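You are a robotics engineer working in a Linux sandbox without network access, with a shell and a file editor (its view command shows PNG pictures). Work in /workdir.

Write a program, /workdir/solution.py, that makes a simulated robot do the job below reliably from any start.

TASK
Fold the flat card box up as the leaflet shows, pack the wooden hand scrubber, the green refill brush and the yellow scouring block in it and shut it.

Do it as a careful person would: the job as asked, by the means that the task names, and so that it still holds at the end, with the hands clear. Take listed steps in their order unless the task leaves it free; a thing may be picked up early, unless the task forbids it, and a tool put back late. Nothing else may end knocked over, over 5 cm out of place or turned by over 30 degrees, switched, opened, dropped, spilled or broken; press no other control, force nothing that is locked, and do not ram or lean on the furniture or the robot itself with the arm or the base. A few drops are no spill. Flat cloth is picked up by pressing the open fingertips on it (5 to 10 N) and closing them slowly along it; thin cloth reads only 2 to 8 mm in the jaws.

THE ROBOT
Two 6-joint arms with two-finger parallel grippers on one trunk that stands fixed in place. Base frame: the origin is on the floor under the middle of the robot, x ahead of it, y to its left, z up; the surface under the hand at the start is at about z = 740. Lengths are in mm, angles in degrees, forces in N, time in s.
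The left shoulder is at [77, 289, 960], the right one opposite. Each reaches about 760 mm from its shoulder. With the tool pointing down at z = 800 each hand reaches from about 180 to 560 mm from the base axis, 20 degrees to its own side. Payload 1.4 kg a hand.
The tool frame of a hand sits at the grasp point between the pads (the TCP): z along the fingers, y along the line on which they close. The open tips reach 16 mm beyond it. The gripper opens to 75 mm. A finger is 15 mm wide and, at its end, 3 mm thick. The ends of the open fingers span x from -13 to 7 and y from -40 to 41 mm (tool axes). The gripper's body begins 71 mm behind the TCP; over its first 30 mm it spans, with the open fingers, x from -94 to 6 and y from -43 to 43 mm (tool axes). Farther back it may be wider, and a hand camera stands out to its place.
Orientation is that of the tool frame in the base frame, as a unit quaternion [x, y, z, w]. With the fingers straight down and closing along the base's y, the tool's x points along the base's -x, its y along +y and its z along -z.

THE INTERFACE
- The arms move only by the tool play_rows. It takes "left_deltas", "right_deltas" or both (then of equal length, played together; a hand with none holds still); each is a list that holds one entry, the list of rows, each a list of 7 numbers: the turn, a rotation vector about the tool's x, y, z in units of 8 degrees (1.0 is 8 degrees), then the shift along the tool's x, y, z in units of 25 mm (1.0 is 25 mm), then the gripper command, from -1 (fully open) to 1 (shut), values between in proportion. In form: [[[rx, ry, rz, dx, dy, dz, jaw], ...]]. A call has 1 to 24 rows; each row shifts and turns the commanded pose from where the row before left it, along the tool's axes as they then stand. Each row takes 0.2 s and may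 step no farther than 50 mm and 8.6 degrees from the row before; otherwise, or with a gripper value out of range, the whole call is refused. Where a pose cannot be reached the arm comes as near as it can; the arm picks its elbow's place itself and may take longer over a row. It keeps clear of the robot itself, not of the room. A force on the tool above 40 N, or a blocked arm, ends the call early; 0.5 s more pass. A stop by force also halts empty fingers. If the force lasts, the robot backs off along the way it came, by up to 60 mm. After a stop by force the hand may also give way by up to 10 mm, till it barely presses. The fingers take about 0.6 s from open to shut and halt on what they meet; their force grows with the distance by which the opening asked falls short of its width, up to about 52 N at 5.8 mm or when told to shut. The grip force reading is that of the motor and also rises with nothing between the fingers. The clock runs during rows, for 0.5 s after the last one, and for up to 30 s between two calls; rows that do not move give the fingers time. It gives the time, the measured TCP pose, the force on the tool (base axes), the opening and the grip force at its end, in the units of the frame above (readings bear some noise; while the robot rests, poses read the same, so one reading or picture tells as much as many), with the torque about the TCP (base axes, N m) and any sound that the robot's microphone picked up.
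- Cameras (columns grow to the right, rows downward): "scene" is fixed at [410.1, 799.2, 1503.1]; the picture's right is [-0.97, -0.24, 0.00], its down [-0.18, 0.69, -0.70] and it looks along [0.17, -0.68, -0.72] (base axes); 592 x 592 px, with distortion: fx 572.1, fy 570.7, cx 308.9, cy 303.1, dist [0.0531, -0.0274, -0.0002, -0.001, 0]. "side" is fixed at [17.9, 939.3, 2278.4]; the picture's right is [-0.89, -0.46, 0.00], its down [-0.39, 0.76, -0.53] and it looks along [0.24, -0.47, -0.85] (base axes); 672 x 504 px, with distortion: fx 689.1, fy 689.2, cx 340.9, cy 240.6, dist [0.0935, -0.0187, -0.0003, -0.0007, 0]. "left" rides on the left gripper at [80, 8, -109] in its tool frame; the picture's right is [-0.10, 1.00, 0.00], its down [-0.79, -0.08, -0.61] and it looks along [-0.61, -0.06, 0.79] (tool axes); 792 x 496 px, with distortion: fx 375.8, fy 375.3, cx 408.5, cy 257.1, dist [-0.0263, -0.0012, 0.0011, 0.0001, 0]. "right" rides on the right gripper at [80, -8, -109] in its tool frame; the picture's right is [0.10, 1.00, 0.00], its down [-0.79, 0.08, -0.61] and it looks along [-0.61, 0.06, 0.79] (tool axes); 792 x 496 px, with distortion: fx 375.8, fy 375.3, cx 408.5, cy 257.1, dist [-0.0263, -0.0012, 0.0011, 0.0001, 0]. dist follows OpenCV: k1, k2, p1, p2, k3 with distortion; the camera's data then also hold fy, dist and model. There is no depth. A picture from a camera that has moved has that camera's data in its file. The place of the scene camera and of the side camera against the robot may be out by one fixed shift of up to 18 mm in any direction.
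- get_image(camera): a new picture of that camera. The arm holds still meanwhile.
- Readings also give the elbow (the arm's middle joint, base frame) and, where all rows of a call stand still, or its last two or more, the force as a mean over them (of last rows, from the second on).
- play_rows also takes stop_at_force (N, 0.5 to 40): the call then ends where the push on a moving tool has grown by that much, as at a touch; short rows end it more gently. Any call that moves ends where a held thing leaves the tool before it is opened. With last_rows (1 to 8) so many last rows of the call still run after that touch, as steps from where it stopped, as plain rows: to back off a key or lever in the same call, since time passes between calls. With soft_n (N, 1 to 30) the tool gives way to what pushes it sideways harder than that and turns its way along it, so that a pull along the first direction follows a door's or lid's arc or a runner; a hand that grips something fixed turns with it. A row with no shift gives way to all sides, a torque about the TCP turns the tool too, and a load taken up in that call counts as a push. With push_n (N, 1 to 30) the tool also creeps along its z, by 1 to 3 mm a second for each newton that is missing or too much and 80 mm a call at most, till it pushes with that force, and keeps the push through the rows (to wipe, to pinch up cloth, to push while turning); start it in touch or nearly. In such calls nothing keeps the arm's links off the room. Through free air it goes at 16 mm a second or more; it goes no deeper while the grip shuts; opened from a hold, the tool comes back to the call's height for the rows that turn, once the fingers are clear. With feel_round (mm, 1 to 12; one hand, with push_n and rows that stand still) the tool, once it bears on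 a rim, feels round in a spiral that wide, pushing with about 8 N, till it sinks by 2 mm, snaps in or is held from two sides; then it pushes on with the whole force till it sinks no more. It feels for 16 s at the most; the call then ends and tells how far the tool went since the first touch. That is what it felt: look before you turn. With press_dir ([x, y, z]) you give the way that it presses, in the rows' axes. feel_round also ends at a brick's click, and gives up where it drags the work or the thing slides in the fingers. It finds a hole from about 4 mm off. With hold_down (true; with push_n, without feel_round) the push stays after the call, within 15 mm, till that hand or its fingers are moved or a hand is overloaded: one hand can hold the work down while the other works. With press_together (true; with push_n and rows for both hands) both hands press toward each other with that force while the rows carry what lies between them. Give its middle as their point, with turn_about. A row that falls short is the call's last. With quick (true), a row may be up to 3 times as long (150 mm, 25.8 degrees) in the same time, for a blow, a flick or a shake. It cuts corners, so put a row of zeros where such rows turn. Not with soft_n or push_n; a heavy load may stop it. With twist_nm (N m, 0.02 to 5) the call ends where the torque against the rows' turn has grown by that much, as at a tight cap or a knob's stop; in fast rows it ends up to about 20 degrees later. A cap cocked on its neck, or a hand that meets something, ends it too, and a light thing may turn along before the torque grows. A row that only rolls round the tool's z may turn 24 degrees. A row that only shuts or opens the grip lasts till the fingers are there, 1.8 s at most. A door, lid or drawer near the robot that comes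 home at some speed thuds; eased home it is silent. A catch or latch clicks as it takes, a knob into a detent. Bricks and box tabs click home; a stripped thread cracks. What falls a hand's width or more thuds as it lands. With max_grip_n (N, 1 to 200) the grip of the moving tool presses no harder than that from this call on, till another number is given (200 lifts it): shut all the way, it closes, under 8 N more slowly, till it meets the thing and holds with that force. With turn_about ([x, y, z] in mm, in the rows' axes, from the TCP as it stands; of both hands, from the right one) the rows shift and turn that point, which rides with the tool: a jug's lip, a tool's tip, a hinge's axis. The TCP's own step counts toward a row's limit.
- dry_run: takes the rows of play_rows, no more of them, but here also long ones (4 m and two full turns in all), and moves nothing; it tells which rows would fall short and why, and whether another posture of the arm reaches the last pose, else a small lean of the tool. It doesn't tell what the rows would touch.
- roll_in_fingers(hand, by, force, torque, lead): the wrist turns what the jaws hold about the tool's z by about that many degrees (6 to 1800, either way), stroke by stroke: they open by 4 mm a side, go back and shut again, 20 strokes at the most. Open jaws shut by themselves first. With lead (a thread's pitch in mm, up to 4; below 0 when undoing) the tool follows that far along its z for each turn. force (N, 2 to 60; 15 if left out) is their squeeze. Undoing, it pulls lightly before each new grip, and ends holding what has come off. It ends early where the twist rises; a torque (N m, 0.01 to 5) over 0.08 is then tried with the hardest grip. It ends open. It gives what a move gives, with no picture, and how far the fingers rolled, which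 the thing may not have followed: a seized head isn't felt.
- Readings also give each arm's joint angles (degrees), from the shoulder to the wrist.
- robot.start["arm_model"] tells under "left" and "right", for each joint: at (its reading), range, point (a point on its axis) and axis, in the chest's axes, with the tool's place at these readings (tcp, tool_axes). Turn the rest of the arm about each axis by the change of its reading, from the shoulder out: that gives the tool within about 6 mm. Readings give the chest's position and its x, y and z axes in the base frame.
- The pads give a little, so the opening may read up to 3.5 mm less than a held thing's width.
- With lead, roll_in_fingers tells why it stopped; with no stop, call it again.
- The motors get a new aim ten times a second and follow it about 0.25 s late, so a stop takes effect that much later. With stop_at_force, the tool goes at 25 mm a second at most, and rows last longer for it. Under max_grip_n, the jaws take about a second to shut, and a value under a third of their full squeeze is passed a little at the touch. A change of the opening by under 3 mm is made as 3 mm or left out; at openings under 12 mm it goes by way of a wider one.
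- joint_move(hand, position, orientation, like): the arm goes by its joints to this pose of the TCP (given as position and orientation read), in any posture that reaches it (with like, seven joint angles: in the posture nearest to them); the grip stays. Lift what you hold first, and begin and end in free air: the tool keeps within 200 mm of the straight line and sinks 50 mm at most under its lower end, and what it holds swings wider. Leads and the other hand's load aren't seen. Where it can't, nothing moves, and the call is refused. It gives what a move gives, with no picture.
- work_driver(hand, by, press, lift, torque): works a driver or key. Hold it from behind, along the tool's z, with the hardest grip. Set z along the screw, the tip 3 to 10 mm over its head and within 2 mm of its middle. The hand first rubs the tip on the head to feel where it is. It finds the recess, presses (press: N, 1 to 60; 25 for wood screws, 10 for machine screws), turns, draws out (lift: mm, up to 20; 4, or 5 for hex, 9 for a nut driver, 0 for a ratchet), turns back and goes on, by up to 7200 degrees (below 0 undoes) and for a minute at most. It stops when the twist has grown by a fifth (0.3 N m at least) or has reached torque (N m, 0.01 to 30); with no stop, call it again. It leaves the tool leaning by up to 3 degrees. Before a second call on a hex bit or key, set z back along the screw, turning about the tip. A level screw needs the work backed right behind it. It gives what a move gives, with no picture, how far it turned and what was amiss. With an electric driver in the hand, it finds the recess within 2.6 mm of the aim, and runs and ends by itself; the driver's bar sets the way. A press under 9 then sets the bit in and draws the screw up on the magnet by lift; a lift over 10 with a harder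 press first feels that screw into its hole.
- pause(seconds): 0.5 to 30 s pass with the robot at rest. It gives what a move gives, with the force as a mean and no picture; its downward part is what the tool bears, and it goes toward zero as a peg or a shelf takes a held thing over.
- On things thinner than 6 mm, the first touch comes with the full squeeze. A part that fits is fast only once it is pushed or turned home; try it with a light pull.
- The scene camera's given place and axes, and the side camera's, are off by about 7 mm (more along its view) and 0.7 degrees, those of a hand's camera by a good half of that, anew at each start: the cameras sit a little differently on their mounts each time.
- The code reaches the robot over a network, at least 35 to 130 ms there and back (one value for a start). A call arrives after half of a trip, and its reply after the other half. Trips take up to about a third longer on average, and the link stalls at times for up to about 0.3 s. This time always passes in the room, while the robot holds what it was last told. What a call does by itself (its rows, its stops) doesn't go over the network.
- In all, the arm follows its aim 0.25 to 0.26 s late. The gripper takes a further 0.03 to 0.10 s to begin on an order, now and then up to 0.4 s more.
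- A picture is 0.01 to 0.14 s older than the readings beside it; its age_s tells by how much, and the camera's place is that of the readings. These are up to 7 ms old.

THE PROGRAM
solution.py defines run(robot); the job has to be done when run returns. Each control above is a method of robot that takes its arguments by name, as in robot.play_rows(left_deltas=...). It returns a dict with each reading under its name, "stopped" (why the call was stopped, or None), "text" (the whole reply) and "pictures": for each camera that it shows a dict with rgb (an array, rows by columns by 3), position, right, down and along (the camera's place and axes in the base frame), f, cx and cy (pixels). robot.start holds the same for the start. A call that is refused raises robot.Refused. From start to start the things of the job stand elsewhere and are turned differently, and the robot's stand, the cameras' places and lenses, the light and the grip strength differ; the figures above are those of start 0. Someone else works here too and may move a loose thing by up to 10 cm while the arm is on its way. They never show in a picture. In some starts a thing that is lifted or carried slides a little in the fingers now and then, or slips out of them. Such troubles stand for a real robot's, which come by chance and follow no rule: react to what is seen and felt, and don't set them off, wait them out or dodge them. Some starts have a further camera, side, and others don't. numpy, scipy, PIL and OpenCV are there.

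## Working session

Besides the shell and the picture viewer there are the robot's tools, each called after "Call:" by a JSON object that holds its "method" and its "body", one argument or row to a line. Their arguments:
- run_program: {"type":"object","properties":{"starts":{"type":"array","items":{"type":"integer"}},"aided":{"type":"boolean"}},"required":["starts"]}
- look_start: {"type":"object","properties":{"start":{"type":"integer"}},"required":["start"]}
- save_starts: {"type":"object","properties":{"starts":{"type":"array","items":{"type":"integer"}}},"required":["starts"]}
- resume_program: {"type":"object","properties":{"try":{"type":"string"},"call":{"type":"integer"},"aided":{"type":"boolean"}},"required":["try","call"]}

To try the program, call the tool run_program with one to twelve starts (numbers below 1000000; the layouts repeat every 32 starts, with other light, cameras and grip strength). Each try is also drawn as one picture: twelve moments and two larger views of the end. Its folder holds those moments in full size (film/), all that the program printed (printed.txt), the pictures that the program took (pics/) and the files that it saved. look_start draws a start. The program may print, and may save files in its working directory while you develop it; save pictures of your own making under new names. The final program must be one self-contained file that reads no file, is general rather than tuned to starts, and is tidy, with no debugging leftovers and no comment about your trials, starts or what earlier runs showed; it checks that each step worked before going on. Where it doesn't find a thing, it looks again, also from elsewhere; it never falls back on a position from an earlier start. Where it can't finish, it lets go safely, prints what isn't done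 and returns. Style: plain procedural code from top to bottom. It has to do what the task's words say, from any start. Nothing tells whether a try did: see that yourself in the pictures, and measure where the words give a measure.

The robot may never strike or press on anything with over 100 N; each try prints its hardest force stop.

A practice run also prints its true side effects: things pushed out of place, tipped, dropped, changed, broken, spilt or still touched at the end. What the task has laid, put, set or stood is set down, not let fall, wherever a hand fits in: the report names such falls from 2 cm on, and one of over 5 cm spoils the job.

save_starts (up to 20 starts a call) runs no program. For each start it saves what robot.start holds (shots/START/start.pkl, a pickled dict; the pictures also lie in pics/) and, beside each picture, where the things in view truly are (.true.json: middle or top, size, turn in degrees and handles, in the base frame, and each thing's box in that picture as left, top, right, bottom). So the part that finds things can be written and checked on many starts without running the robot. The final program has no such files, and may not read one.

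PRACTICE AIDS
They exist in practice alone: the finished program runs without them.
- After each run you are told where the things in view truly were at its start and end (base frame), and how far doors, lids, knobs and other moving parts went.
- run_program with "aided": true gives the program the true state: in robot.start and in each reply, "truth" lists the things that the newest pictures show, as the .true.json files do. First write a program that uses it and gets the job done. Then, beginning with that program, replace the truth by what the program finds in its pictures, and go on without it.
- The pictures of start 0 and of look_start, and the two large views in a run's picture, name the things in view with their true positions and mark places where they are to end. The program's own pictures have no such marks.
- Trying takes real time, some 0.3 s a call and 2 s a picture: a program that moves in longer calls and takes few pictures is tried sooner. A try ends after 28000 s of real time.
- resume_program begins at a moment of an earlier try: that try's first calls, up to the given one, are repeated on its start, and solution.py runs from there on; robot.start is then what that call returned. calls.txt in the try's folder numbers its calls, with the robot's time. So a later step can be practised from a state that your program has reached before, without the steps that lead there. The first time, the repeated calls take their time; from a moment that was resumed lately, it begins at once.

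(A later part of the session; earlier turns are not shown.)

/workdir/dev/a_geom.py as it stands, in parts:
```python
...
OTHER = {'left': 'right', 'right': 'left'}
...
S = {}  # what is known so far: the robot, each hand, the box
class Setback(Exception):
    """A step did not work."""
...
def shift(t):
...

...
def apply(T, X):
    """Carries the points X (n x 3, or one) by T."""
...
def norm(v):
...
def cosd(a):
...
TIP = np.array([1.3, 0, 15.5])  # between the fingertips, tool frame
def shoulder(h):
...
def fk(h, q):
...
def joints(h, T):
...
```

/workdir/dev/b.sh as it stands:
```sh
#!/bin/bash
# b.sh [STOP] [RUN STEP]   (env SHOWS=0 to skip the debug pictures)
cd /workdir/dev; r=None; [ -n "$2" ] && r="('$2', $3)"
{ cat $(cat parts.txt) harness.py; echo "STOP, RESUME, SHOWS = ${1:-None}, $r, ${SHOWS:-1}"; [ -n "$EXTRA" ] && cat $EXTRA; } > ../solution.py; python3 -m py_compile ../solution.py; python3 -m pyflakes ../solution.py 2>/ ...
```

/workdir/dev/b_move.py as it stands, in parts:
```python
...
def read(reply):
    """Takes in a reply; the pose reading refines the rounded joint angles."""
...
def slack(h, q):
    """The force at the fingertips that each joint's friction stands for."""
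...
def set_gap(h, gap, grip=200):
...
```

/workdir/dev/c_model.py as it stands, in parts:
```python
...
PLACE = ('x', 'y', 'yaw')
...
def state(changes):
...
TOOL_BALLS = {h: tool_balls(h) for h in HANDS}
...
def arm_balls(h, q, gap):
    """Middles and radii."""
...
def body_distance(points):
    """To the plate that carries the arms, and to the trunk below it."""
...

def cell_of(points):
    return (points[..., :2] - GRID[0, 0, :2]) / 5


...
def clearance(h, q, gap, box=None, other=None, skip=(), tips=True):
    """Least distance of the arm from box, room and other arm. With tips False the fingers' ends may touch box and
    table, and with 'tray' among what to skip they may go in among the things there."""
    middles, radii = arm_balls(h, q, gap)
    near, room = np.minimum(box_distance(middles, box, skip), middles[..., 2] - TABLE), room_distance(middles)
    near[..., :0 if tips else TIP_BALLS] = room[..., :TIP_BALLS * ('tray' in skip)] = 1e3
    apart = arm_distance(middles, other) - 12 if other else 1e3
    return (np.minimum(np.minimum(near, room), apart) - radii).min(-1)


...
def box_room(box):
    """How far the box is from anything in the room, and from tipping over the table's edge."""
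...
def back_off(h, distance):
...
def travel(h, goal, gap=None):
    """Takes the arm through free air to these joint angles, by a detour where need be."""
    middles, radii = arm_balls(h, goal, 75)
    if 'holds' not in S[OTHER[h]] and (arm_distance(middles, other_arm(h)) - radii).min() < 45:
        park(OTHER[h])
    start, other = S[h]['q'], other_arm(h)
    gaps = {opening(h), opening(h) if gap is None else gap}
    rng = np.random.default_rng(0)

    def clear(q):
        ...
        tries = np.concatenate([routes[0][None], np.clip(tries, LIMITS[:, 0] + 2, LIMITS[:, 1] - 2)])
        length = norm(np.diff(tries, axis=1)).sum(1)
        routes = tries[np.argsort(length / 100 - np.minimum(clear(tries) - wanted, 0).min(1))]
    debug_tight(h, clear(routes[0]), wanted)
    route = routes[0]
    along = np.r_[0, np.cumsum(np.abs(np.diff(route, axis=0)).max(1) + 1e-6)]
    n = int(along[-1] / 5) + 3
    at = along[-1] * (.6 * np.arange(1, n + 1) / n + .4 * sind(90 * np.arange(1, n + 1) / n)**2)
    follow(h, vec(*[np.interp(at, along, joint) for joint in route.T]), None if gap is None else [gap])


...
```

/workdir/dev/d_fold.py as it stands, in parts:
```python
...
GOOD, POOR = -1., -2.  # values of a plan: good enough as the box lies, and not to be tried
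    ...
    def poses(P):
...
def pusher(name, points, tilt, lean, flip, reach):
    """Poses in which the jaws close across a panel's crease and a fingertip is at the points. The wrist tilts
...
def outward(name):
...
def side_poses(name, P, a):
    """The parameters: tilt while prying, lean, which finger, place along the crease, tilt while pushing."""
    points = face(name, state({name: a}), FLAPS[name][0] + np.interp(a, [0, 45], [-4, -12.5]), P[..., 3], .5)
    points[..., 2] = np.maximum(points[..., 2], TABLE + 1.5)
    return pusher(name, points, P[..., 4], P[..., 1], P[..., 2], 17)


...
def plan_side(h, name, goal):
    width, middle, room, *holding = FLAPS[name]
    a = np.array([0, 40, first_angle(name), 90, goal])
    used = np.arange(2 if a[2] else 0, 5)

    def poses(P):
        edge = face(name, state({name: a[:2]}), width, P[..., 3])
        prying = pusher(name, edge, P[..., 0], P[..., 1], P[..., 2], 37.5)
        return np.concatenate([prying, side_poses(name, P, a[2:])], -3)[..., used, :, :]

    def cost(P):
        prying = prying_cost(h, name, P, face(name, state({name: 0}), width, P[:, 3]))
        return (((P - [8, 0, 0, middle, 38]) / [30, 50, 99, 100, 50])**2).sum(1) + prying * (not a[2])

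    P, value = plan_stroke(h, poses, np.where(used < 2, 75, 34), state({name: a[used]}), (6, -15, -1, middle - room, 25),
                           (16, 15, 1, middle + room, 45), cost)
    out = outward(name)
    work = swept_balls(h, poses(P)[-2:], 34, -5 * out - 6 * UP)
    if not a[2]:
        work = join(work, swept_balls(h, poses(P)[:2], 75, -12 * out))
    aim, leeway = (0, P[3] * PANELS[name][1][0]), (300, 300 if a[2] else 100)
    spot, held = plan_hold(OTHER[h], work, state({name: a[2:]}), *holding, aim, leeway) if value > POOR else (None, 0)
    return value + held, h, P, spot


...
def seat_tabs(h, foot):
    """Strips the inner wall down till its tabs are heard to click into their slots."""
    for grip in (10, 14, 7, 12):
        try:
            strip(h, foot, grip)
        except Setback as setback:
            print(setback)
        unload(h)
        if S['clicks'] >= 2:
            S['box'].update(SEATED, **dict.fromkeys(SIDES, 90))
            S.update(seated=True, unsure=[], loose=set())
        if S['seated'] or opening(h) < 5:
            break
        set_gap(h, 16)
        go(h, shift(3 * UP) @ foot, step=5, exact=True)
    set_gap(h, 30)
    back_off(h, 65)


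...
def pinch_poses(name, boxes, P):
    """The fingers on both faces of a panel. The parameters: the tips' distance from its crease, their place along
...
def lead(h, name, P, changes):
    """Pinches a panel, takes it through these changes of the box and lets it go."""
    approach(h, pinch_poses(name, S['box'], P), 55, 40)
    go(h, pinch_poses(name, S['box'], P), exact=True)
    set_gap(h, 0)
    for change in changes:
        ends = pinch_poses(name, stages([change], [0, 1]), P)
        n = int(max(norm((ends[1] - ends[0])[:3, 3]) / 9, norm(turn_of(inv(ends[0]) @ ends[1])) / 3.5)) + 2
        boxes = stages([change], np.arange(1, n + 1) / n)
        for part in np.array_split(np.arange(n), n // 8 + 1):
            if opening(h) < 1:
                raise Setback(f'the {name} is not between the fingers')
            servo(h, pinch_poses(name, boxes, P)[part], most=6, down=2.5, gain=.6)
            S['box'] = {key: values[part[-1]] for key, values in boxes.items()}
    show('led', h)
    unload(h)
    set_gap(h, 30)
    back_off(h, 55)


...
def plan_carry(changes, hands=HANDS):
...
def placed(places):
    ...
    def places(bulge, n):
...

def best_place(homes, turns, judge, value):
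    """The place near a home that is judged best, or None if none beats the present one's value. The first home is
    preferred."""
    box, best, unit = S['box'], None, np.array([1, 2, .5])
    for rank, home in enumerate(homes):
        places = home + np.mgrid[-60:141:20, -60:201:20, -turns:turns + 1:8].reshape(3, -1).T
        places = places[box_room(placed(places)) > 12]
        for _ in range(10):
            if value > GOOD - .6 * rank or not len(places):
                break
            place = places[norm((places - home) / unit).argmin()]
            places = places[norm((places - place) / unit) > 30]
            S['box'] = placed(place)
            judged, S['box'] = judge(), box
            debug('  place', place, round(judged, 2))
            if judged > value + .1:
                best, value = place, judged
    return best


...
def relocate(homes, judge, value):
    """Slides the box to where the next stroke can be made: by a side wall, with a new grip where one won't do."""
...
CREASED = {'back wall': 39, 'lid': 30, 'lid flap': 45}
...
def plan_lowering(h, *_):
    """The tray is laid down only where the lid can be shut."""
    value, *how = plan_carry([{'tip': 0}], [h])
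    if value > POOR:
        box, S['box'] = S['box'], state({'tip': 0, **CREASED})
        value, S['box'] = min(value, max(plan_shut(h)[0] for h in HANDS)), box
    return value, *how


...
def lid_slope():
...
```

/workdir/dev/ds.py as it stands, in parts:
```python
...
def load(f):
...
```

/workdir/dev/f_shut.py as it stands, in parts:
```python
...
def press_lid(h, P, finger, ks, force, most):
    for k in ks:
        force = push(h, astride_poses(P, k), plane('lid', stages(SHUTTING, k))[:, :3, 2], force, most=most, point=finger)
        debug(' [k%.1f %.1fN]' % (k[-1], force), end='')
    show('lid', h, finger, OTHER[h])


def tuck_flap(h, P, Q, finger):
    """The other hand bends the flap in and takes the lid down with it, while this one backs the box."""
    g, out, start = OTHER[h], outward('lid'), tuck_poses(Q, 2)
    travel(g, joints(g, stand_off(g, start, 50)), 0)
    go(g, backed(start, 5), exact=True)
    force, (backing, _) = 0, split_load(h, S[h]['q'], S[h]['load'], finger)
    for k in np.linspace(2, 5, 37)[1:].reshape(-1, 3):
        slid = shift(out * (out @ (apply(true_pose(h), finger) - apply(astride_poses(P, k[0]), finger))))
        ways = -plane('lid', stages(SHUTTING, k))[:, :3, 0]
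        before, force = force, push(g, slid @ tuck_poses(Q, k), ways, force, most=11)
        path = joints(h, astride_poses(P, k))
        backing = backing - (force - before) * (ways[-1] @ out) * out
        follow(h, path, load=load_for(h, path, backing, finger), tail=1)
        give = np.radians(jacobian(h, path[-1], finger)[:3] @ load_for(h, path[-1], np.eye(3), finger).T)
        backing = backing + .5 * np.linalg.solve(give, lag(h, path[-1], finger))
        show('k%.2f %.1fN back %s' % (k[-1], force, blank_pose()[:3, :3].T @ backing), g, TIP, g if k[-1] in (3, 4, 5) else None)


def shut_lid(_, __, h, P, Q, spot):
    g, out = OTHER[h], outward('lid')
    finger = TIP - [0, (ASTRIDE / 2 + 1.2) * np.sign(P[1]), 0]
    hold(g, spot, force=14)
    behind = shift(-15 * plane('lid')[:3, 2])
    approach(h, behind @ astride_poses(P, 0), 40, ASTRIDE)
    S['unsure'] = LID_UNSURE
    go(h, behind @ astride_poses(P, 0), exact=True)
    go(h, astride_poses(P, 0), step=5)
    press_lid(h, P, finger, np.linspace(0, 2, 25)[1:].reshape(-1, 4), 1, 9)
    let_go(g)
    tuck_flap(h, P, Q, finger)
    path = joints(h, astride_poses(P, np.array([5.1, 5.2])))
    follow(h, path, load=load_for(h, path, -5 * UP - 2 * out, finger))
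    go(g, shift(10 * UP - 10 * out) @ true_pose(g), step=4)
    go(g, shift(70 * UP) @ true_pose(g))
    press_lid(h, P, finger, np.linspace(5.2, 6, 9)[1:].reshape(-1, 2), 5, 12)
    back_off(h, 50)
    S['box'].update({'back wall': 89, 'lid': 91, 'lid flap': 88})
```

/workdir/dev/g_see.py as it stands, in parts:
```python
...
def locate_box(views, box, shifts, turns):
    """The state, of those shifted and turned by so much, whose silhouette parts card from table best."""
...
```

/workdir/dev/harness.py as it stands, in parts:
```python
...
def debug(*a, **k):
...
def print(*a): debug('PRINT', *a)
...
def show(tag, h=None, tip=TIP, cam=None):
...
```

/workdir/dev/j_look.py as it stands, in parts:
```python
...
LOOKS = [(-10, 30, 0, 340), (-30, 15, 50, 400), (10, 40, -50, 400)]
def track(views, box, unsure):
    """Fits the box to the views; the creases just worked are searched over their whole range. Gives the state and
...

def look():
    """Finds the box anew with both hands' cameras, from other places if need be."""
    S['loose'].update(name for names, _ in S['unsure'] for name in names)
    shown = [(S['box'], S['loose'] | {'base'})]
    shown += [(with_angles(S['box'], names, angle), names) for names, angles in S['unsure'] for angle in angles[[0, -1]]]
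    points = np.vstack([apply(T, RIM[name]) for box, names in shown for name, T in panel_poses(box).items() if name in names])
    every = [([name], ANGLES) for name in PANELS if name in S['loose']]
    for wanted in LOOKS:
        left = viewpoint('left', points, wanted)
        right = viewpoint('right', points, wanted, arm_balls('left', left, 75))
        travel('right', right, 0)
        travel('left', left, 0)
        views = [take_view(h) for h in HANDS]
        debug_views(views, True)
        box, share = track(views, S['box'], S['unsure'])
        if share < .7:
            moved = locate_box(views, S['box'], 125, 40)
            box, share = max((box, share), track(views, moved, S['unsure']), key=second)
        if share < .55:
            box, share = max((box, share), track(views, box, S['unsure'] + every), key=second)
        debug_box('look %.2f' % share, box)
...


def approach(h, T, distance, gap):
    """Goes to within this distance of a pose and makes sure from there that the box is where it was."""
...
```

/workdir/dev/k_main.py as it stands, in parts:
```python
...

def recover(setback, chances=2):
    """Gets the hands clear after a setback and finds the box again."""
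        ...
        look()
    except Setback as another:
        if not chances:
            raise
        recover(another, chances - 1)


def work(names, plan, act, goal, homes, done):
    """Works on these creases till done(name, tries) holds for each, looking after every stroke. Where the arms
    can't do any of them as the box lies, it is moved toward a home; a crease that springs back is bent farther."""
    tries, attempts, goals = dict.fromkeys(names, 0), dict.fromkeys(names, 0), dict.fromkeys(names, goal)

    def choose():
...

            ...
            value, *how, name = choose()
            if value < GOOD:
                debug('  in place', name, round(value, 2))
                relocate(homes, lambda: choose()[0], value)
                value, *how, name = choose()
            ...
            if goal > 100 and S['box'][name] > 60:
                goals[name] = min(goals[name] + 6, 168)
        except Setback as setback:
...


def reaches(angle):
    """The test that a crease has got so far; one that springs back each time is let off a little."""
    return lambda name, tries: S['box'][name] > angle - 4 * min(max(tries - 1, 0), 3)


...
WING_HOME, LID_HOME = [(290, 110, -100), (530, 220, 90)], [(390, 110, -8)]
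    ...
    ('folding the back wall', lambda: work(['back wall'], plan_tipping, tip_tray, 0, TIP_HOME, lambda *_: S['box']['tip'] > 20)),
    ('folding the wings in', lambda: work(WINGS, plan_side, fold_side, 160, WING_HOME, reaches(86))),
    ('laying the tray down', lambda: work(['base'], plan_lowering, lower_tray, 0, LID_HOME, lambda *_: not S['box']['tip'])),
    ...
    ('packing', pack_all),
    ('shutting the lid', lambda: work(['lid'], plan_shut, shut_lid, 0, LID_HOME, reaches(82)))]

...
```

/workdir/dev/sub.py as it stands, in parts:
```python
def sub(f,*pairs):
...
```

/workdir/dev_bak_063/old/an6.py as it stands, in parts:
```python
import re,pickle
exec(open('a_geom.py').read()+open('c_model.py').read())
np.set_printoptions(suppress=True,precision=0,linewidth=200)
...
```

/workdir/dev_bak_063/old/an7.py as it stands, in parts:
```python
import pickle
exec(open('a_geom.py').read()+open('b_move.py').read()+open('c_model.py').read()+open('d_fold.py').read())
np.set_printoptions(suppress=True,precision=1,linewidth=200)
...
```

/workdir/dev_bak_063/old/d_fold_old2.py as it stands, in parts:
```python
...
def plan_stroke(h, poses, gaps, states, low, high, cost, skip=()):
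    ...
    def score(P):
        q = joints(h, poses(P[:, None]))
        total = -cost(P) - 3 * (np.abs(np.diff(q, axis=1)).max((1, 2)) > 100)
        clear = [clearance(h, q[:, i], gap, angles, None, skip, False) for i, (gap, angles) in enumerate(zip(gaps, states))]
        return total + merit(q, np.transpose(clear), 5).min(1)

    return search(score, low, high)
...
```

```bash
cd /workdir/dev; cp -r /workdir/dev /workdir/dev_bak_064; cat > /tmp/s.py <<'E'
exec(open('/workdir/dev/off.py').read())
for q3 in (25,30,35,40,45,50,55,65,80):
    q=np.array([-4,90-(q3-14)*.5,q3,85-(q3-14)*.5,53,-10.]); print(q3, norm(norm(slack('left',q))).round(1), apply(fk('left',q),TIP).round())
E
python3 /tmp/s.py; cat sub.py; cat allmock.sh mksum.py; grep -h -B3 "far off its path" /workdir/runs/06[34]_*/log.txt | cut -c1-200 | grep -v glance | head -60
```

```text
25 61.4 [521. 229. 746.]
30 42.7 [518. 229. 746.]
35 32.8 [514. 228. 747.]
40 26.7 [510. 228. 747.]
45 22.6 [504. 228. 748.]
50 19.7 [498. 227. 748.]
55 17.5 [490. 227. 749.]
65 14.5 [473. 226. 750.]
80 11.8 [440. 223. 751.]
def sub(f,*pairs):
    f='/workdir/dev/'+f; s=open(f).read()
    for a,b in zip(pairs[::2],pairs[1::2]):
        assert s.count(a)==1,(f,a,s.count(a)); s=s.replace(a,b)
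    open(f,'w').write(s)
def cut(f,a,b,new):
    f='/workdir/dev/'+f; s=open(f).read(); i=s.index(a); j=s.index(b,i) if b else len(s)
    open(f,'w').write(s[:i]+new+s[j:])
#!/bin/bash
# allmock.sh [layouts] : kinematic dry runs from the synthetic checkpoints
mkdir -p /tmp/mk; cp /workdir/solution.py /tmp/mk/solution.py
echo ${@:-$(seq 0 31)} | tr ' ' '\n' | xargs -P 2 -I{} sh -c 'OPENBLAS_NUM_THREADS=1 SOL=/tmp/mk/solution.py nice -n 15 python3 /workdir/dev/mock2.py syn_start{} 0 > /tmp/mk/{}.txt 2>&1'
import re,sys,os
for n in map(int,sys.argv[1:]):
    t=open(f'/tmp/mk/{n}.txt').read()
    o=[]
    for l in t.split('\n'):
        if l.startswith('=='):
            v=float(l.split()[-1]); 
            if v<-1: o.append('%s %s %.1f'%(' '.join(l.split()[1:4])[:16],'',v))
        elif l.startswith('PRINT') or 'Error' in l: o.append('!'+l[6:70])
        elif l.startswith('  drag'): o.append('drag')
        elif l.startswith('  shove'): o.append('shove')
        elif l.startswith('TRAVEL'): o.append('tight')
    ck=re.findall(r'CHECK (\d+) cpu (\d+) rows (\d+)',t)
    print(n,ck[-1] if ck else None,'carries',t.count('  carry'),'; '.join(o)[:400])
    pried err [-8.7  6.8  0.4]  tip [-169.5   -0.5   33. ] F [ 6.  1. -2.]
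    table tip [-157.9   -1.6    0.7] F [-8. -0. 11.]
    bears tip [-151.8   -4.7   -1.2] F [-10.  -0.   2.]
 [-0 3.0N r55] [6 3.8N r55] [8 4.8N r55] [9 5.9N r56] [9 7.0N r56] [9 8.1N r56] [10 9.1N r57]PRINT the right hand is far off its path
--
    pried err [-1.   0.8 -0.2  0.2] LB=87 RB=89 WT=80 RW=5 tip [155.7 199.   28.7] F [-5.  6. -0.]
    table tip [144.1 196.7   0.2] F [ 2. -2.  7.]
    bears tip [133.3 196.4  -0.4] F [ 7. -3.  1.]
 [3 3.0N r41] [10 3.7N r41] [15 4.7N r40] [19 5.7N r40] [51 6.2N r34]PRINT the right hand is far off its path
--
    pried err [-15.1   1.5  -0.4]  tip [-169.1  -11.6   34.1] F [ 5.  2. -2.]
    table tip [-158.3   -8.6    1.9] F [-3. -1. 10.]
    bears tip [-150.6  -14.6    0.5] F [-11.  -2.   4.]
 [0 3.0N r54]PRINT the right hand is far off its path
--
    table tip [-145.6  196.2    7.8] F [-4.  0. 10.]
    bears tip [-130.4  190.8    8.1] F [-8.  3.  7.]
 [3 3.0N r38] [4 4.2N r28] [4 5.5N r26] [8 6.6N r25] [5 7.6N r24] [4 8.2N r18]PRINT the left hand is far off its path
--
    table tip [-144.9  194.6    7.2] F [-4. -2. 14.]
    bears tip [-129.7  188.3    7.7] F [-7.  4.  7.]
 [4 3.0N r38]PRINT the left hand is far off its path
--
    table tip [-146.3  192.6    7.5] F [-6.  6. 11.]
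    bears tip [-125.7  191.5    7.9] F [-6.  1.  6.]
 [4 3.0N r34] [5 4.0N r27]PRINT the left hand is far off its path
--
    holds tip [-42.7   4.8   3.9] F [-2.  0. 25.]
 [-7 0.2N] [26 0.3N] [60 1.2N]PRINT the right hand is far off its path
--
    pried err [ 7.6 -0.6 -0.1  0.5] LB=87 RB=88 WT=80 IW=99 LW=13 tip [-157.1  208.8   31.2] F [-0. -3. -1.]
    table tip [-137.8  196.3    5.1] F [-2. -9. 16.]
    bears tip [-134.2  199.4    4.5] F [-7. -7.  9.]
 [2 3.0N r42] [59 3.7N r39]PRINT the left hand is far off its path
--
    holds tip [-49.3 107.4   6.5] F [-4. -2. 28.]
 [-2 0.2N] [30 0.4N] [63 0.9N] [95 1.9N]PRINT the right hand is far off its path
--
    pried err [ 5.5  1.9 -0.2  0.4] RW=6 tip [155.6 197.8  27. ] F [-5.  4. -1.]
    table tip [146.8 199.9  -0.6] F [ 6. -3.  9.]
    bears tip [133.3 199.5  -0.5] F [ 6. -2.  2.]
 [3 3.0N r41] [12 3.6N r40] [15 4.5N r40] [19 5.4N r40] [51 6.3N r34]PRINT the right hand is far off its path
--
 [2N 0.0]    k1 2N gap 0 tip [   7.9 -173.4   28.9] F [ 0. -2. -3.]
 [2N 0.0]    k2 2N gap 0 err [ 8.1 -2.2 -0.2] LF=89 RF=90 LB=87 RB=95 FW=11 WT=31 IW=14 r,off [13.6 -5.7] tip [   8.3 -146.1   24.5] F [ 0. -8.  3.]
 [3N 0.0]    k3 2N gap 0 tip [   7.2 -115.5   60.9] F [ 1. -3. -2.]
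PRINT the right hand is far off its path
```

```bash
cd /workdir/dev; cat e_pack.py
```

```text
# ---------------------------------------------------------------- packing

def in_box(lies):
    return (np.abs(apply(inv(blank_pose()), lies[:3, 3])[:2]) < (90, 68)).all()


def things_distance(points, but):
    """From the outlines of the other things."""
    least = 1e3
    for name, (length, width, *_) in ITEMS.items():
        if name != but:
            radius = width / 2 * (length == width)
            X = np.abs(apply(inv(S[name]), points)[..., :2]) - [length / 2 - radius, width / 2 - radius]
            least = np.minimum(least, norm(np.maximum(X, 0)) - radius)
    return least


def wide_gap(name, lies):
    return ITEMS[name][1] + (16 if in_box(lies) else 26)


def item_poses(name, lies, P):
    """The grasp, down on what the thing lies on, there and where it is to go, and the thing's pose there. The
    parameters: the tool's lean along the thing and across it, its roll at either place, which for a thing that is
    not round is one of two, and how far toward an end it grips."""
    length, width, place, yaw = ITEMS[name]
    rolls = P[..., 2:4] if length == width else 180. * (np.abs(P[..., 2:4]) > 90)
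    height = np.abs(P[..., 0]) / 11 + wide_gap(name, lies) / 2 * np.abs(sind(P[..., 1]))
    grasp = shift(vec(P[..., 4] * (length - width), 0, height)) @ ry(P[..., 0]) @ rx(P[..., 1]) @ DOWN @ shift(-TIP)
    packed = blank_pose() @ shift([*place, CARD]) @ rz(yaw + rolls[..., 1])
    return lies @ rz(rolls[..., 0]) @ grasp, packed @ grasp, packed


def plan_item(h, name, lies):
    gap = wide_gap(name, lies)

    def poses(P):
        take, put, _ = item_poses(name, lies, P)
        return np.concatenate([take, shift(35 * UP) @ take, shift(72 * UP) @ put, put], -3)

    def cost(P):
        take = item_poses(name, lies, P)[0]
        tips, elbow = apply(take, TIP + np.outer([-1, 1], [0, gap / 2 + 2, 0])), joints(h, take)[:, 2]
        return (((P / [80, 15, 1e4, 1e4, 1])**2).sum(1) + np.maximum(7 - things_distance(tips, name).min(1), 0) / 4
                + np.maximum(42 - elbow, 0) / 14)

    P, value = plan_stroke(h, poses, [gap, gap, ITEMS[name][1], ITEMS[name][1] + 12], None, (-45, -12, -180, -180, -.55),
                           (45, 12, 180, 180, .55), cost, ['tray'])
    return value, h, P


def shove_poses(name, goal, P):
    """The shut fingertips behind a thing, and where they have pushed it to the goal. The parameters: leans and roll."""
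    lies = S[name]
    way = (goal - lies[:3, 3]) / norm(goal - lies[:3, 3])
    half = (prism(*ITEMS[name][:2], 0, 20) @ lies[:3, :3].T @ way).max()
    behind = half + 12 + np.maximum(P[..., :2] @ way[:2], 0)[..., None] / 4
    points = np.concatenate([lies[:3, 3] - behind * way, goal - (behind - 10) * way], -2)
    return shift(points + 10 * UP) @ leaning(P) @ shift(-TIP)


def plan_shove(h, name, goal):
    P, value = plan_stroke(h, lambda P: shove_poses(name, goal, P), 0, None, (-55, -55, -180), (55, 55, 180),
                           lambda P: (norm(P[:, :2]) / 90)**2, ['tray'])
    return value, h, P


def shove(name, goal, h, P):
    start, end = shove_poses(name, goal, P[None])
    park(OTHER[h])
    travel(h, joints(h, stand_off(h, shift(25 * UP) @ start, 25)), 0)
    go(h, shift(25 * UP) @ start, exact=True)
    go(h, start, exact=True)
    go(h, end, step=6)
    show('shoved', h, TIP, h)
    go(h, shift(35 * UP) @ between(end, start, .1))


def touch_down(h, T):
    """Lowers the hand till it bears on something. Gives its height over this pose."""
    go(h, shift(26 * UP) @ T, step=12, exact=True)
    go(h, shift(-7 * UP) @ T, step=4)
    height = (true_pose(h) - T)[2, 3]
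    show('down %.1f gap %.1f' % (height, opening(h)), h)
    unload(h)
    return height


def check_grip(h, name):
    if opening(h) < 12:
        S['fallen'][name] = True
        S[name] = shift(apply(true_pose(h), TIP) * [1, 1, 0] + TABLE * UP)
        raise Setback(f'the {name} has slipped from the fingers')


def release(h, T):
    set_gap(h, opening(h) + 14)
    go(h, shift(70 * UP) @ T)


def take_hold(name, h, P):
    """Looks at the thing once more from close by and grips it low down. Later attempts are less particular."""
    length, width, *_ = ITEMS[name]
    particular = S['attempt'] % 4 < 2
    travel(h, joints(h, stand_off(h, item_poses(name, S[name], P)[0], 65)), 75)
    share, lies = spot_item(take_view(h), name, 25)
    debug('  glance at', name, round(share, 2), share and (lies - S[name])[:2, 3], share and turn_of(lies @ inv(S[name]))[2])
    turned = 0
    if share > .55:
        turned = wrap(2 * turn_of(lies @ inv(S[name]))[2]) / 2 * (length != width)
        S[name] = shift((lies - S[name])[:3, 3]) @ S[name] @ rz(turned)
    if abs(turned) > 15 or share <= .55 and S['attempt'] % 4 < 3:
        raise Setback(f'the {name} is no longer where it was')
    take = item_poses(name, S[name], P)[0]
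    if margin(joints(h, take)) < -2:
        raise Setback(f'the {name} is out of reach')
    set_gap(h, wide_gap(name, S[name]))
    if touch_down(h, take) > 11 and particular:
        raise Setback(f'a finger came down on the {name}')
    send(h, [S[h]['command']] * 10, [0], max_grip_n=25)
    show('grip %.1f' % opening(h), h)
    if abs(opening(h) - width) > (4.5 if particular else 14):
        raise Setback(f'the {name} is not between the fingers')


def pack(name, h, P):
    """Takes a thing to its place in the box; if that is not ready for it, it goes back where it lay."""
    park(OTHER[h])
    take_hold(name, h, P)
    lies = S[name]
    take, put, _ = item_poses(name, lies, P)
    try:
        go(h, shift(30 * UP) @ take, step=10)
        check_grip(h, name)
        if not in_box(lies):
            travel(h, joints(h, shift(70 * UP) @ between(take, put, .3)))
            check_grip(h, name)
            approach(h, shift(72 * UP) @ put, 0, None)
            check_grip(h, name)
        _, put, S[name] = item_poses(name, lies, P)
        height = touch_down(h, put)
        check_grip(h, name)
        if height > 26:
            go(h, shift(72 * UP) @ put)
            raise Setback(f'the {name} could not be set down')
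    except Setback:
        check_grip(h, name)
        travel(h, joints(h, shift(35 * UP) @ take))
        touch_down(h, take)
        release(h, take)
        S[name] = lies
        raise
    release(h, put)
    if name in S['fallen']:
        S['fallen'][name] = False
    S['vacant'] += [lies[:3, 3]] * (not in_box(lies))
    share, _ = spot_item(take_view(h), name, 25)
    show('packed %.2f' % share, h, TIP)
    if share < .45:
        raise Setback(f'the {name} is not to be seen at its place')


def best_grasp(name, lies):
    return max((plan_item(h, name, lies) for h in HANDS), key=first)


def pack_next(name):
    """Works on a thing and tells whether it is packed. One that has fallen into the box is put right, if the fingers
    get at it. One that no hand can take as it lies is first shoved to where another one lay."""
    try:
        find_item(name)
    except Setback as setback:
        if not in_box(S[name]):
            raise
        print(f'{setback}; it was last over the box')
        return True
    value, h, P = best_grasp(name, S[name])
    debug('== pack', name, h, P, round(value, 2))
    if in_box(S[name]) and not (S['fallen'].get(name) and value > GOOD and S['attempt'] < 4):
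        return True
    ways = [goal - S[name][:3, 3] for goal in S['vacant'] if value < GOOD + .25 * min(S['attempt'], 2)]
    for way in sorted((way for way in ways if 30 < norm(way) < 220), key=norm):
        if best_grasp(name, shift(way) @ S[name])[0] > max(value + .3, -1.2):
            shoving, *how = max((plan_shove(h, name, S[name][:3, 3] + way) for h in HANDS), key=first)
            debug('  shove', how, round(shoving, 2))
            if shoving > POOR:
                shove(name, S[name][:3, 3] + way, *how)
                S[name] = shift(way) @ S[name]
                return False
    if value < POOR:
        raise Setback(f'no hand can take the {name} into the box')
    pack(name, h, P)
    return True
```

```bash
cd /workdir/dev
cat > ed.py <<'E'
from sub import *
sub('c_model.py',
'''def cell_of(points):''','''def own_distance(h, middles, radii):
    """From the hand's camera to its own shoulder and upper arm."""
    camera = middles[..., len(TOOL_BALLS[h]) - 1, :]
    upper_arm = (norm(middles[..., -3:, :] - camera[..., None, :]) - radii[-3:]).min(-1)
    return np.minimum(upper_arm, norm(camera - shoulder(h) - [20, 0, 0]) - 60) - TOOL_BALLS[h][-1, 3]


def cell_of(points):''',
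'''    return (np.minimum(np.minimum(near, room), apart) - radii).min(-1)
''','''    return np.minimum((np.minimum(np.minimum(near, room), apart) - radii).min(-1), own_distance(h, middles, radii) + 10)
''',
'''for joint in route.T]), None if gap is None else [gap])''','''for joint in route.T]),
           None if gap is None else [S[h]['gap']] * (n // 2) + [gap])''',
'''    """Takes the arm through free air to these joint angles, by a detour where need be."""''',
'''    """Takes the arm through free air to these joint angles, by a detour where need be. The jaws move half way."""''')
sub('d_fold.py',
'''    """The parameters: tilt while prying, lean, which finger, place along the crease, tilt while pushing."""''',
'''    """The parameters: tilt and lean while prying, which finger, place along the crease, tilt and lean while pushing."""''',
'''pusher(name, points, P[..., 4], P[..., 1], P[..., 2], 17)''','''pusher(name, points, P[..., 4], P[..., 5], P[..., 2], 17)''',
'''    used = np.arange(2 if a[2] else 0, 5)

''','''    used, out = np.arange(2 if a[2] else 0, 5), outward(name)
    run_up = shift(np.outer([6, 0, 0 if a[2] else 14, 0, 0], out))

''',
'''return np.concatenate([prying, side_poses(name, P, a[2:])], -3)[..., used, :, :]''',
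'''return (run_up @ np.concatenate([prying, side_poses(name, P, a[2:])], -3))[..., used, :, :]''',
'''        return (((P - [8, 0, 0, middle, 38]) / [30, 50, 99, 100, 50])**2).sum(1) + prying * (not a[2])
''','''        q = joints(h, poses(P[:, None]))
        middles, radii = arm_balls(h, q, 34)
        cramped = np.clip(46 - q[..., 2], 0, 20) / 15 + np.clip(10 - (body_distance(middles) - radii).min(-1), 0, 15) / 10
        return (((P - [8, 0, 0, middle, 38, 0]) / [30, 50, 99, 100, 50, 60])**2).sum(1) + prying * (not a[2]) + cramped.max(1)
''',
'''state({name: a[used]}), (6, -15, -1, middle - room, 25),
                           (16, 15, 1, middle + room, 45), cost)
    out = outward(name)
''','''state({name: a[used]}),
                           (6, -15, -1, middle - room, 25, -24), (16, 15, 1, middle + room, 45, 24), cost)
''',
'''    approach(h, pinch_poses(name, S['box'], P), 55, 40)
''','''    away = 55 / cosd(P[2])
    approach(h, pinch_poses(name, S['box'], P), away, 40)
''',
'''    set_gap(h, 30)
    back_off(h, 55)
''','''    set_gap(h, 30)
    back_off(h, away)
''',
'''    """The tray is laid down only where the lid can be shut."""
    value, *how = plan_carry([{'tip': 0}], [h])
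''','''    """The tray is laid down only on bare table, and where the lid can be shut."""
    value, *how = plan_carry([{'tip': 0}], [h])
    value += min(box_room(state({'tip': 0})) / 12 - 1, 0) * 2
''',
'''def best_place(homes, turns, judge, value):
    """The place near a home that is judged best, or None if none beats the present one's value. The first home is
    preferred."""
    box, best, unit = S['box'], None, np.array([1, 2, .5])
''','''def best_place(homes, turns, judge, value):
    """The place near a home that is judged best, or None if none beats the present one's value. The first home is
    preferred. With no value given, any place will do that is well away from the present one."""
    box, best, unit = S['box'], None, np.array([1, 2, .5])
    value, apart = (POOR, 40) if value is None else (value, 0)
''',
'''        places = places[box_room(placed(places)) > 12]
''','''        places = places[(box_room(placed(places)) > 12) & (norm((places - [box[key] for key in PLACE]) / unit) > apart)]
''')
sub('j_look.py',
'''def look():
    """Finds the box anew with both hands' cameras, from other places if need be."""''',
'''def look(begin=0):
    """Finds the box anew with both hands' cameras, from other places if need be. A lid may have sprung open."""''',
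'''    shown = [(S['box'], S['loose'] | {'base'})]
''','''    guesses = [S['box']] + [state(CREASED)] * int(S['box']['lid'] > 45)
    shown = [(box, S['loose'] | {'base'}) for box in guesses]
''',
'''    for wanted in LOOKS:''','''    for wanted in np.roll(LOOKS, -begin, 0):''',
'''        box, share = track(views, S['box'], S['unsure'])
        if share < .7:
            moved = locate_box(views, S['box'], 125, 40)
            box, share = max((box, share), track(views, moved, S['unsure']), key=second)
''','''        fits = [track(views, guess, S['unsure']) for guess in guesses]
        if max(fits, key=second)[1] < .75:
            fits += [track(views, locate_box(views, guess, 125, 40), S['unsure']) for guess in guesses]
        box, share = max(fits, key=second)
''')
sub('k_main.py',
'''def recover(setback, chances=2):''','''def recover(setback, chance=0):''',
'''        look()
    except Setback as another:
        if not chances:
            raise
        recover(another, chances - 1)''','''        look(chance)
    except Setback as another:
        if chance == 3:
            raise
        recover(another, chance + 1)''',
'''can't do any of them as the box lies, it is moved toward a home; a crease that springs back is bent farther."""''',
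'''can't do any of them as the box lies, or keep failing there, it is moved toward a home; a crease that springs back
    is bent farther."""''',
'''            if value < GOOD:
                debug('  in place', name, round(value, 2))
                relocate(homes, lambda: choose()[0], value)''','''            stuck = attempts[name] in (3, 6)
            if value < GOOD or stuck:
                debug('  in place', name, round(value, 2))
                relocate(homes, lambda: choose()[0], None if stuck else value)''',
'''min(goals[name] + 6, 168)''','''min(goals[name] + 6, 171)''',
'''def reaches(angle):''','''def reaches(angle, leeway=4):''',
'''angle - 4 * min(max(tries - 1, 0), 3)''','''angle - leeway * min(max(tries - 1, 0), 3)''',
'''fold_side, 160, WING_HOME, reaches(86))''','''fold_side, 167, WING_HOME, reaches(88, 1))''',
'''shut_lid, 0, LID_HOME, reaches(82))''','''shut_lid, 0, LID_HOME, is_shut)''')
sub('f_shut.py',
'''    show('lid', h, finger, OTHER[h])
''','''    show('lid', h, finger, OTHER[h])
    if force > most - 2.5:
        raise Setback('the lid does not go down')
''',
'''    S['box'].update({'back wall': 89, 'lid': 91, 'lid flap': 88})
''','''    S['box'].update({'back wall': 89, 'lid': 91, 'lid flap': 88})


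def is_shut(*_):
    return S['box']['back wall'] > 75 and lid_slope() > 168
''')
E
python3 ed.py; grep -n "holds" c_model.py; cat > /tmp/s.py <<'E'
exec(open('/workdir/dev/ds.py').read())
import re,os
for f in sorted(glob.glob('/workdir/runs/06[134]_*/log.txt')):
    T=open(f).read()
    if 'lid err' not in T: continue
    ids=[int(m[1]) for m in re.finditer(r'lid err[^\n]*\n  #(\d+) look',T)]
    for i in ids:
        V,now,d=load(f[:-7]+'v%03d.pkl'%i)
        guesses=[S['box'],state(CREASED)]
        t=time.time()
        fits=[track(V,g,S['unsure']) for g in guesses]
        if max(fits,key=second)[1]<.75: fits+=[track(V,locate_box(V,g,125,40),S['unsure']) for g in guesses]
        print(f[14:-8],i,[round(now.get(n,-1)) for n in ('back wall','lid','lid flap')],*['%.2f %s'%(s,[round(b[n]) for n in ('back wall','lid','lid flap')]) for b,s in fits],'%.1fs'%(time.time()-t))
E
python3 /tmp/s.py
```

```text
250:    if 'holds' not in S[OTHER[h]] and (arm_distance(middles, other_arm(h)) - radii).min() < 45:
061_start10 93 [88, 95, 85] 0.95 [87, 95, 69] 0.87 [87, 94, 56] 2.2s
061_start28 83 [88, 95, 85] 0.81 [86, 95, 41] 0.91 [86, 82, 81] 2.1s
061_start32 98 [88, 95, 85] 0.75 [88, 87, 71] 0.93 [87, 94, 80] 2.2s
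061_start40 98 [88, 95, 85] 0.76 [86, 95, 69] 0.76 [87, 87, 54] 2.2s
061_start41 92 [88, 95, 85] 0.88 [88, 94, 72] 0.44 [39, 93, 82] 2.3s
061_start6 86 [88, 95, 85] 0.93 [87, 95, 72] 0.81 [87, 94, 37] 2.3s
063_start13 82 [-1, 95, 85] 0.75 [87, 89, 46] 0.74 [86, 90, 44] 0.75 [87, 89, 46] 0.74 [86, 90, 44] 5.2s
063_start18 87 [88, 95, 85] 0.89 [88, 95, 72] 0.80 [88, 79, 71] 2.2s
063_start21 93 [88, 94, 86] 0.96 [87, 94, 69] 0.96 [87, 94, 69] 2.1s
063_start25 92 [88, 95, 85] 0.97 [87, 94, 80] 0.96 [88, 93, 73] 2.1s
063_start29 91 [88, 94, 86] 0.83 [86, 94, 41] 0.85 [87, 89, 54] 2.2s
063_start30 92 [88, 94, 86] 0.88 [87, 89, 53] 0.94 [87, 85, 80] 2.2s
063_start37 96 [88, 94, 86] 0.92 [87, 93, 68] 0.89 [85, 89, 56] 2.1s
064_start11 82 [88, 93, 87] 0.97 [87, 93, 76] 0.82 [88, 80, 81] 2.1s
064_start15 82 [88, 95, 85] 0.86 [87, 95, 69] 0.79 [87, 83, 80] 2.1s
064_start19 93 [88, 95, 85] 0.77 [88, 84, 77] 0.84 [88, 84, 76] 2.1s
064_start26 96 [88, 95, 85] 0.94 [88, 92, 72] 0.92 [89, 80, 80] 2.1s
064_start27 89 [88, 95, 85] 0.78 [87, 95, 68] 0.38 [9, 75, 37] 2.1s
064_start49 94 [51, 52, 36] 0.84 [46, 52, 63] 0.84 [47, 51, 63] 2.2s
064_start49 102 [51, 52, 38] 0.76 [14, 91, 6] 0.94 [45, 54, 45] 2.3s
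064_start63 90 [-1, 21, 37] 0.33 [36, 93, 89] 0.21 [4, 96, 47] 0.73 [94, 84, 81] 0.91 [43, 23, 36] 5.2s
064_start67 85 [88, 95, 85] 0.88 [88, 95, 72] 0.90 [88, 95, 70] 2.2s
```

```bash
cd /workdir/dev; cat > ed.py <<'E'
from sub import *
sub('f_shut.py','if force > most - 2.5:','if force > .6 * most:',
'''    tuck_flap(h, P, Q, finger)
''','''    tuck_flap(h, P, Q, finger)
    S['box'].update({'back wall': 89, 'lid': 91, 'lid flap': 88})
''',
'''    back_off(h, 50)
    S['box'].update({'back wall': 89, 'lid': 91, 'lid flap': 88})
''','''    back_off(h, 50)
''','lid_slope() > 168','lid_slope() > 160')
E
python3 ed.py; ./b.sh; cp -r /tmp/mk /tmp/mk_064; time ./allmock.sh 24 22 31 20 4 17; python3 mksum.py 24 22 31 20 4 17; grep -h "== .*wing\|== .*side 15" /tmp/mk/{24,22,31,20,4,17}.txt
```

```text
24 ('10', '71', '4550') carries 6 
22 ('10', '74', '4692') carries 6 drag
31 ('10', '69', '4676') carries 7 pack wooden hand  -2.4; shove
20 ('10', '47', '4479') carries 4 
4 ('10', '69', '4497') carries 6 right back ear  -1.2
17 ('10', '174', '5378') carries 11 drag; left side 151  -1.0; right back ear  -1.5; front wall 0  -1.2; left lid wing  -1.4; left lid wing  -1.0; base 0 left  -1.2; pack wooden hand  -1.4; shove
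== left side 151 left [ 7.7  0.1  0.8 -0.5 38.6  0.4] -0.69
== right side 151 right [ 13.9  13.7  -0.2 -21.3  38.1   3.6] -0.58
== left lid wing 167 left [   8.4   -0.6    0.7 -212.    37.    -5.2] -0.66
== left lid wing 171 left [   7.5    0.4    0.8 -212.1   37.9   -3.5] -0.41
== right lid wing 167 right [ 13.6   6.9  -0.6 217.5  25.9   1.8] -0.93
== right lid wing 171 right [  7.9   0.1  -0.6 211.3  37.8   0.5] -0.23
== left side 151 left [ 7.9 -0.6  0.9  0.2 33.2  0.2] -0.66
== right side 151 right [ 7.2  0.5 -0.9  1.  33.   3.5] -0.54
== left lid wing 167 left [   8.3   -0.7    0.4 -208.5   36.5   -3.7] -0.65
== left lid wing 171 left [   7.8    0.3    0.7 -212.2   38.6   -2.9] -0.36
== right lid wing 167 right [ 11.5   7.6  -1.  206.9  32.    4.7] -0.7
== right lid wing 171 right [  7.9   0.1  -0.6 211.3  37.8   0.5] -0.25
== left side 151 left [ 8.6 -0.1  0.9 -3.2 37.3  1.9] -0.52
== right side 151 right [ 7.4 -1.  -0.3 -1.7 37.  -1.2] -0.57
== left lid wing 167 left [   8.4   -0.6    0.7 -212.    37.    -5.2] -0.66
== left lid wing 171 left [   7.5    0.4    0.8 -212.1   37.9   -3.5] -0.41
== right lid wing 167 right [ 15.7  14.   -0.3 203.3  39.4  -0.4] -0.84
== right lid wing 171 right [  8.   -0.3  -0.5 211.   38.4   1.1] -0.25
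== left side 151 right [  8.1  -1.6  -0.2  19.   25.  -22.4] -0.7
== right side 151 right [ 8.2 -0.1 -0.4  0.3 37.9  0.1] -0.55
== left lid wing 167 left [   8.3   -0.7    0.4 -208.5   36.5   -3.7] -0.63
== right lid wing 167 right [ 10.5   3.5  -0.5 204.7  38.6  -0.5] -0.53
== left lid wing 171 left [   8.3    0.9    0.4 -211.4   38.1   -3.1] -0.37
== right lid wing 171 right [  7.9   0.1  -0.6 211.3  37.8   0.5] -0.26
== left side 151 left [ 8.   0.3  0.2 -0.1 37.   1. ] -0.54
== right side 151 right [10.6  5.  -0.1 -8.  38.4 -0.1] -0.56
== left lid wing 167 left [   7.9    0.4    0.7 -212.9   38.2    0.4] -0.87
== left lid wing 171 left [   8.    -0.4    0.7 -211.    38.3   -0.1] -0.64
== right lid wing 167 right [ 16.   12.9  -1.  200.9  36.8  -0.8] -0.77
== right lid wing 171 right [  7.9   0.1  -0.6 211.3  37.8   0.5] -0.21
== left side 151 left [ 7.8  0.   0.9  1.7 38.4  0.2] -1.03
== right side 151 right [ 16.   14.   -0.3 -11.3  38.    2.4] -0.73
== left lid wing 167 left [   8.1    0.4    1.  -212.5   38.    -0.3] -1.4
== left lid wing 171 left [   7.6    0.8    0.8 -212.5   36.9   -5.5] -1.03
== right lid wing 167 left [  8.1  -0.    0.9 211.7  37.7   0.1] -0.54
== right lid wing 171 left [  8.4   0.3   0.3 212.8  38.3  -0.2] -0.43
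real	5m17.983s
user	8m19.750s
sys	0m5.815s
```

```bash
cd /workdir/dev; cat b.sh final.py head.txt; tail -3 ../solution.py; grep -n "SHOWS" ../solution.py | head
```

```text
#!/bin/bash
# b.sh [STOP] [RUN STEP]   (env SHOWS=0 to skip the debug pictures)
cd /workdir/dev; r=None; [ -n "$2" ] && r="('$2', $3)"
{ cat $(cat parts.txt) harness.py; echo "STOP, RESUME, SHOWS = ${1:-None}, $r, ${SHOWS:-1}"; [ -n "$EXTRA" ] && cat $EXTRA; } > ../solution.py; python3 -m py_compile ../solution.py; python3 -m pyflakes ../solution.py 2>/dev/null
# final.py : builds the finished program from the parts, without the debug lines
import re,subprocess
src=''.join(open('/workdir/dev/'+p).read() for p in open('/workdir/dev/parts.txt').read().split())
src=''.join(l for l in src.splitlines(True) if not re.match(r'\s*(debug\w*|show|checkpoint)\(',l))
head=open('/workdir/dev/head.txt').read()
open('/workdir/solution.py','w').write(head+src)
compile(src,'s','exec')
assert not re.search(r'debug|show\(|checkpoint|RESUME',src), re.findall(r'.*(?:debug|show\(|checkpoint|RESUME).*',src)
print(len(src.splitlines()),'lines; longest',max(map(len,src.splitlines())))
"""Folds the flat card box, packs the three things in it and shuts it.

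The hand cameras first look at the flat blank from many postures, which gives each arm's errors. From then on a model
of the box is fitted to pictures after every stroke, and each stroke is planned on that model: one hand holds the card
down, the other one folds. Where the arms can't reach a crease, the box is slid to where they can.
"""
    if h: o += ' tip %s F %s' % (apply(inv(blank_pose()) @ true_pose(h), tip).round(1), (blank_pose()[:3, :3].T @ np.array(S['reply'][h + '_wrist_force'])).round(0))
    debug(o)
STOP, RESUME, SHOWS = None, None, 1
1571:        show('k%d %.0fN gap %.0f' % (k + 1, force, opening(h)), h, TIP, h if k in ROLL_SHOWS else None)
2251:ROLL_SHOWS = (1, 5, 7, 9)
2309:    if cam and SHOWS and not MOCK:
2320:STOP, RESUME, SHOWS = None, None, 1
```

```bash
cd /workdir/dev; SHOWS=0 ./b.sh; tail -1 ../solution.py
```

```text
STOP, RESUME, SHOWS = None, None, 0
```

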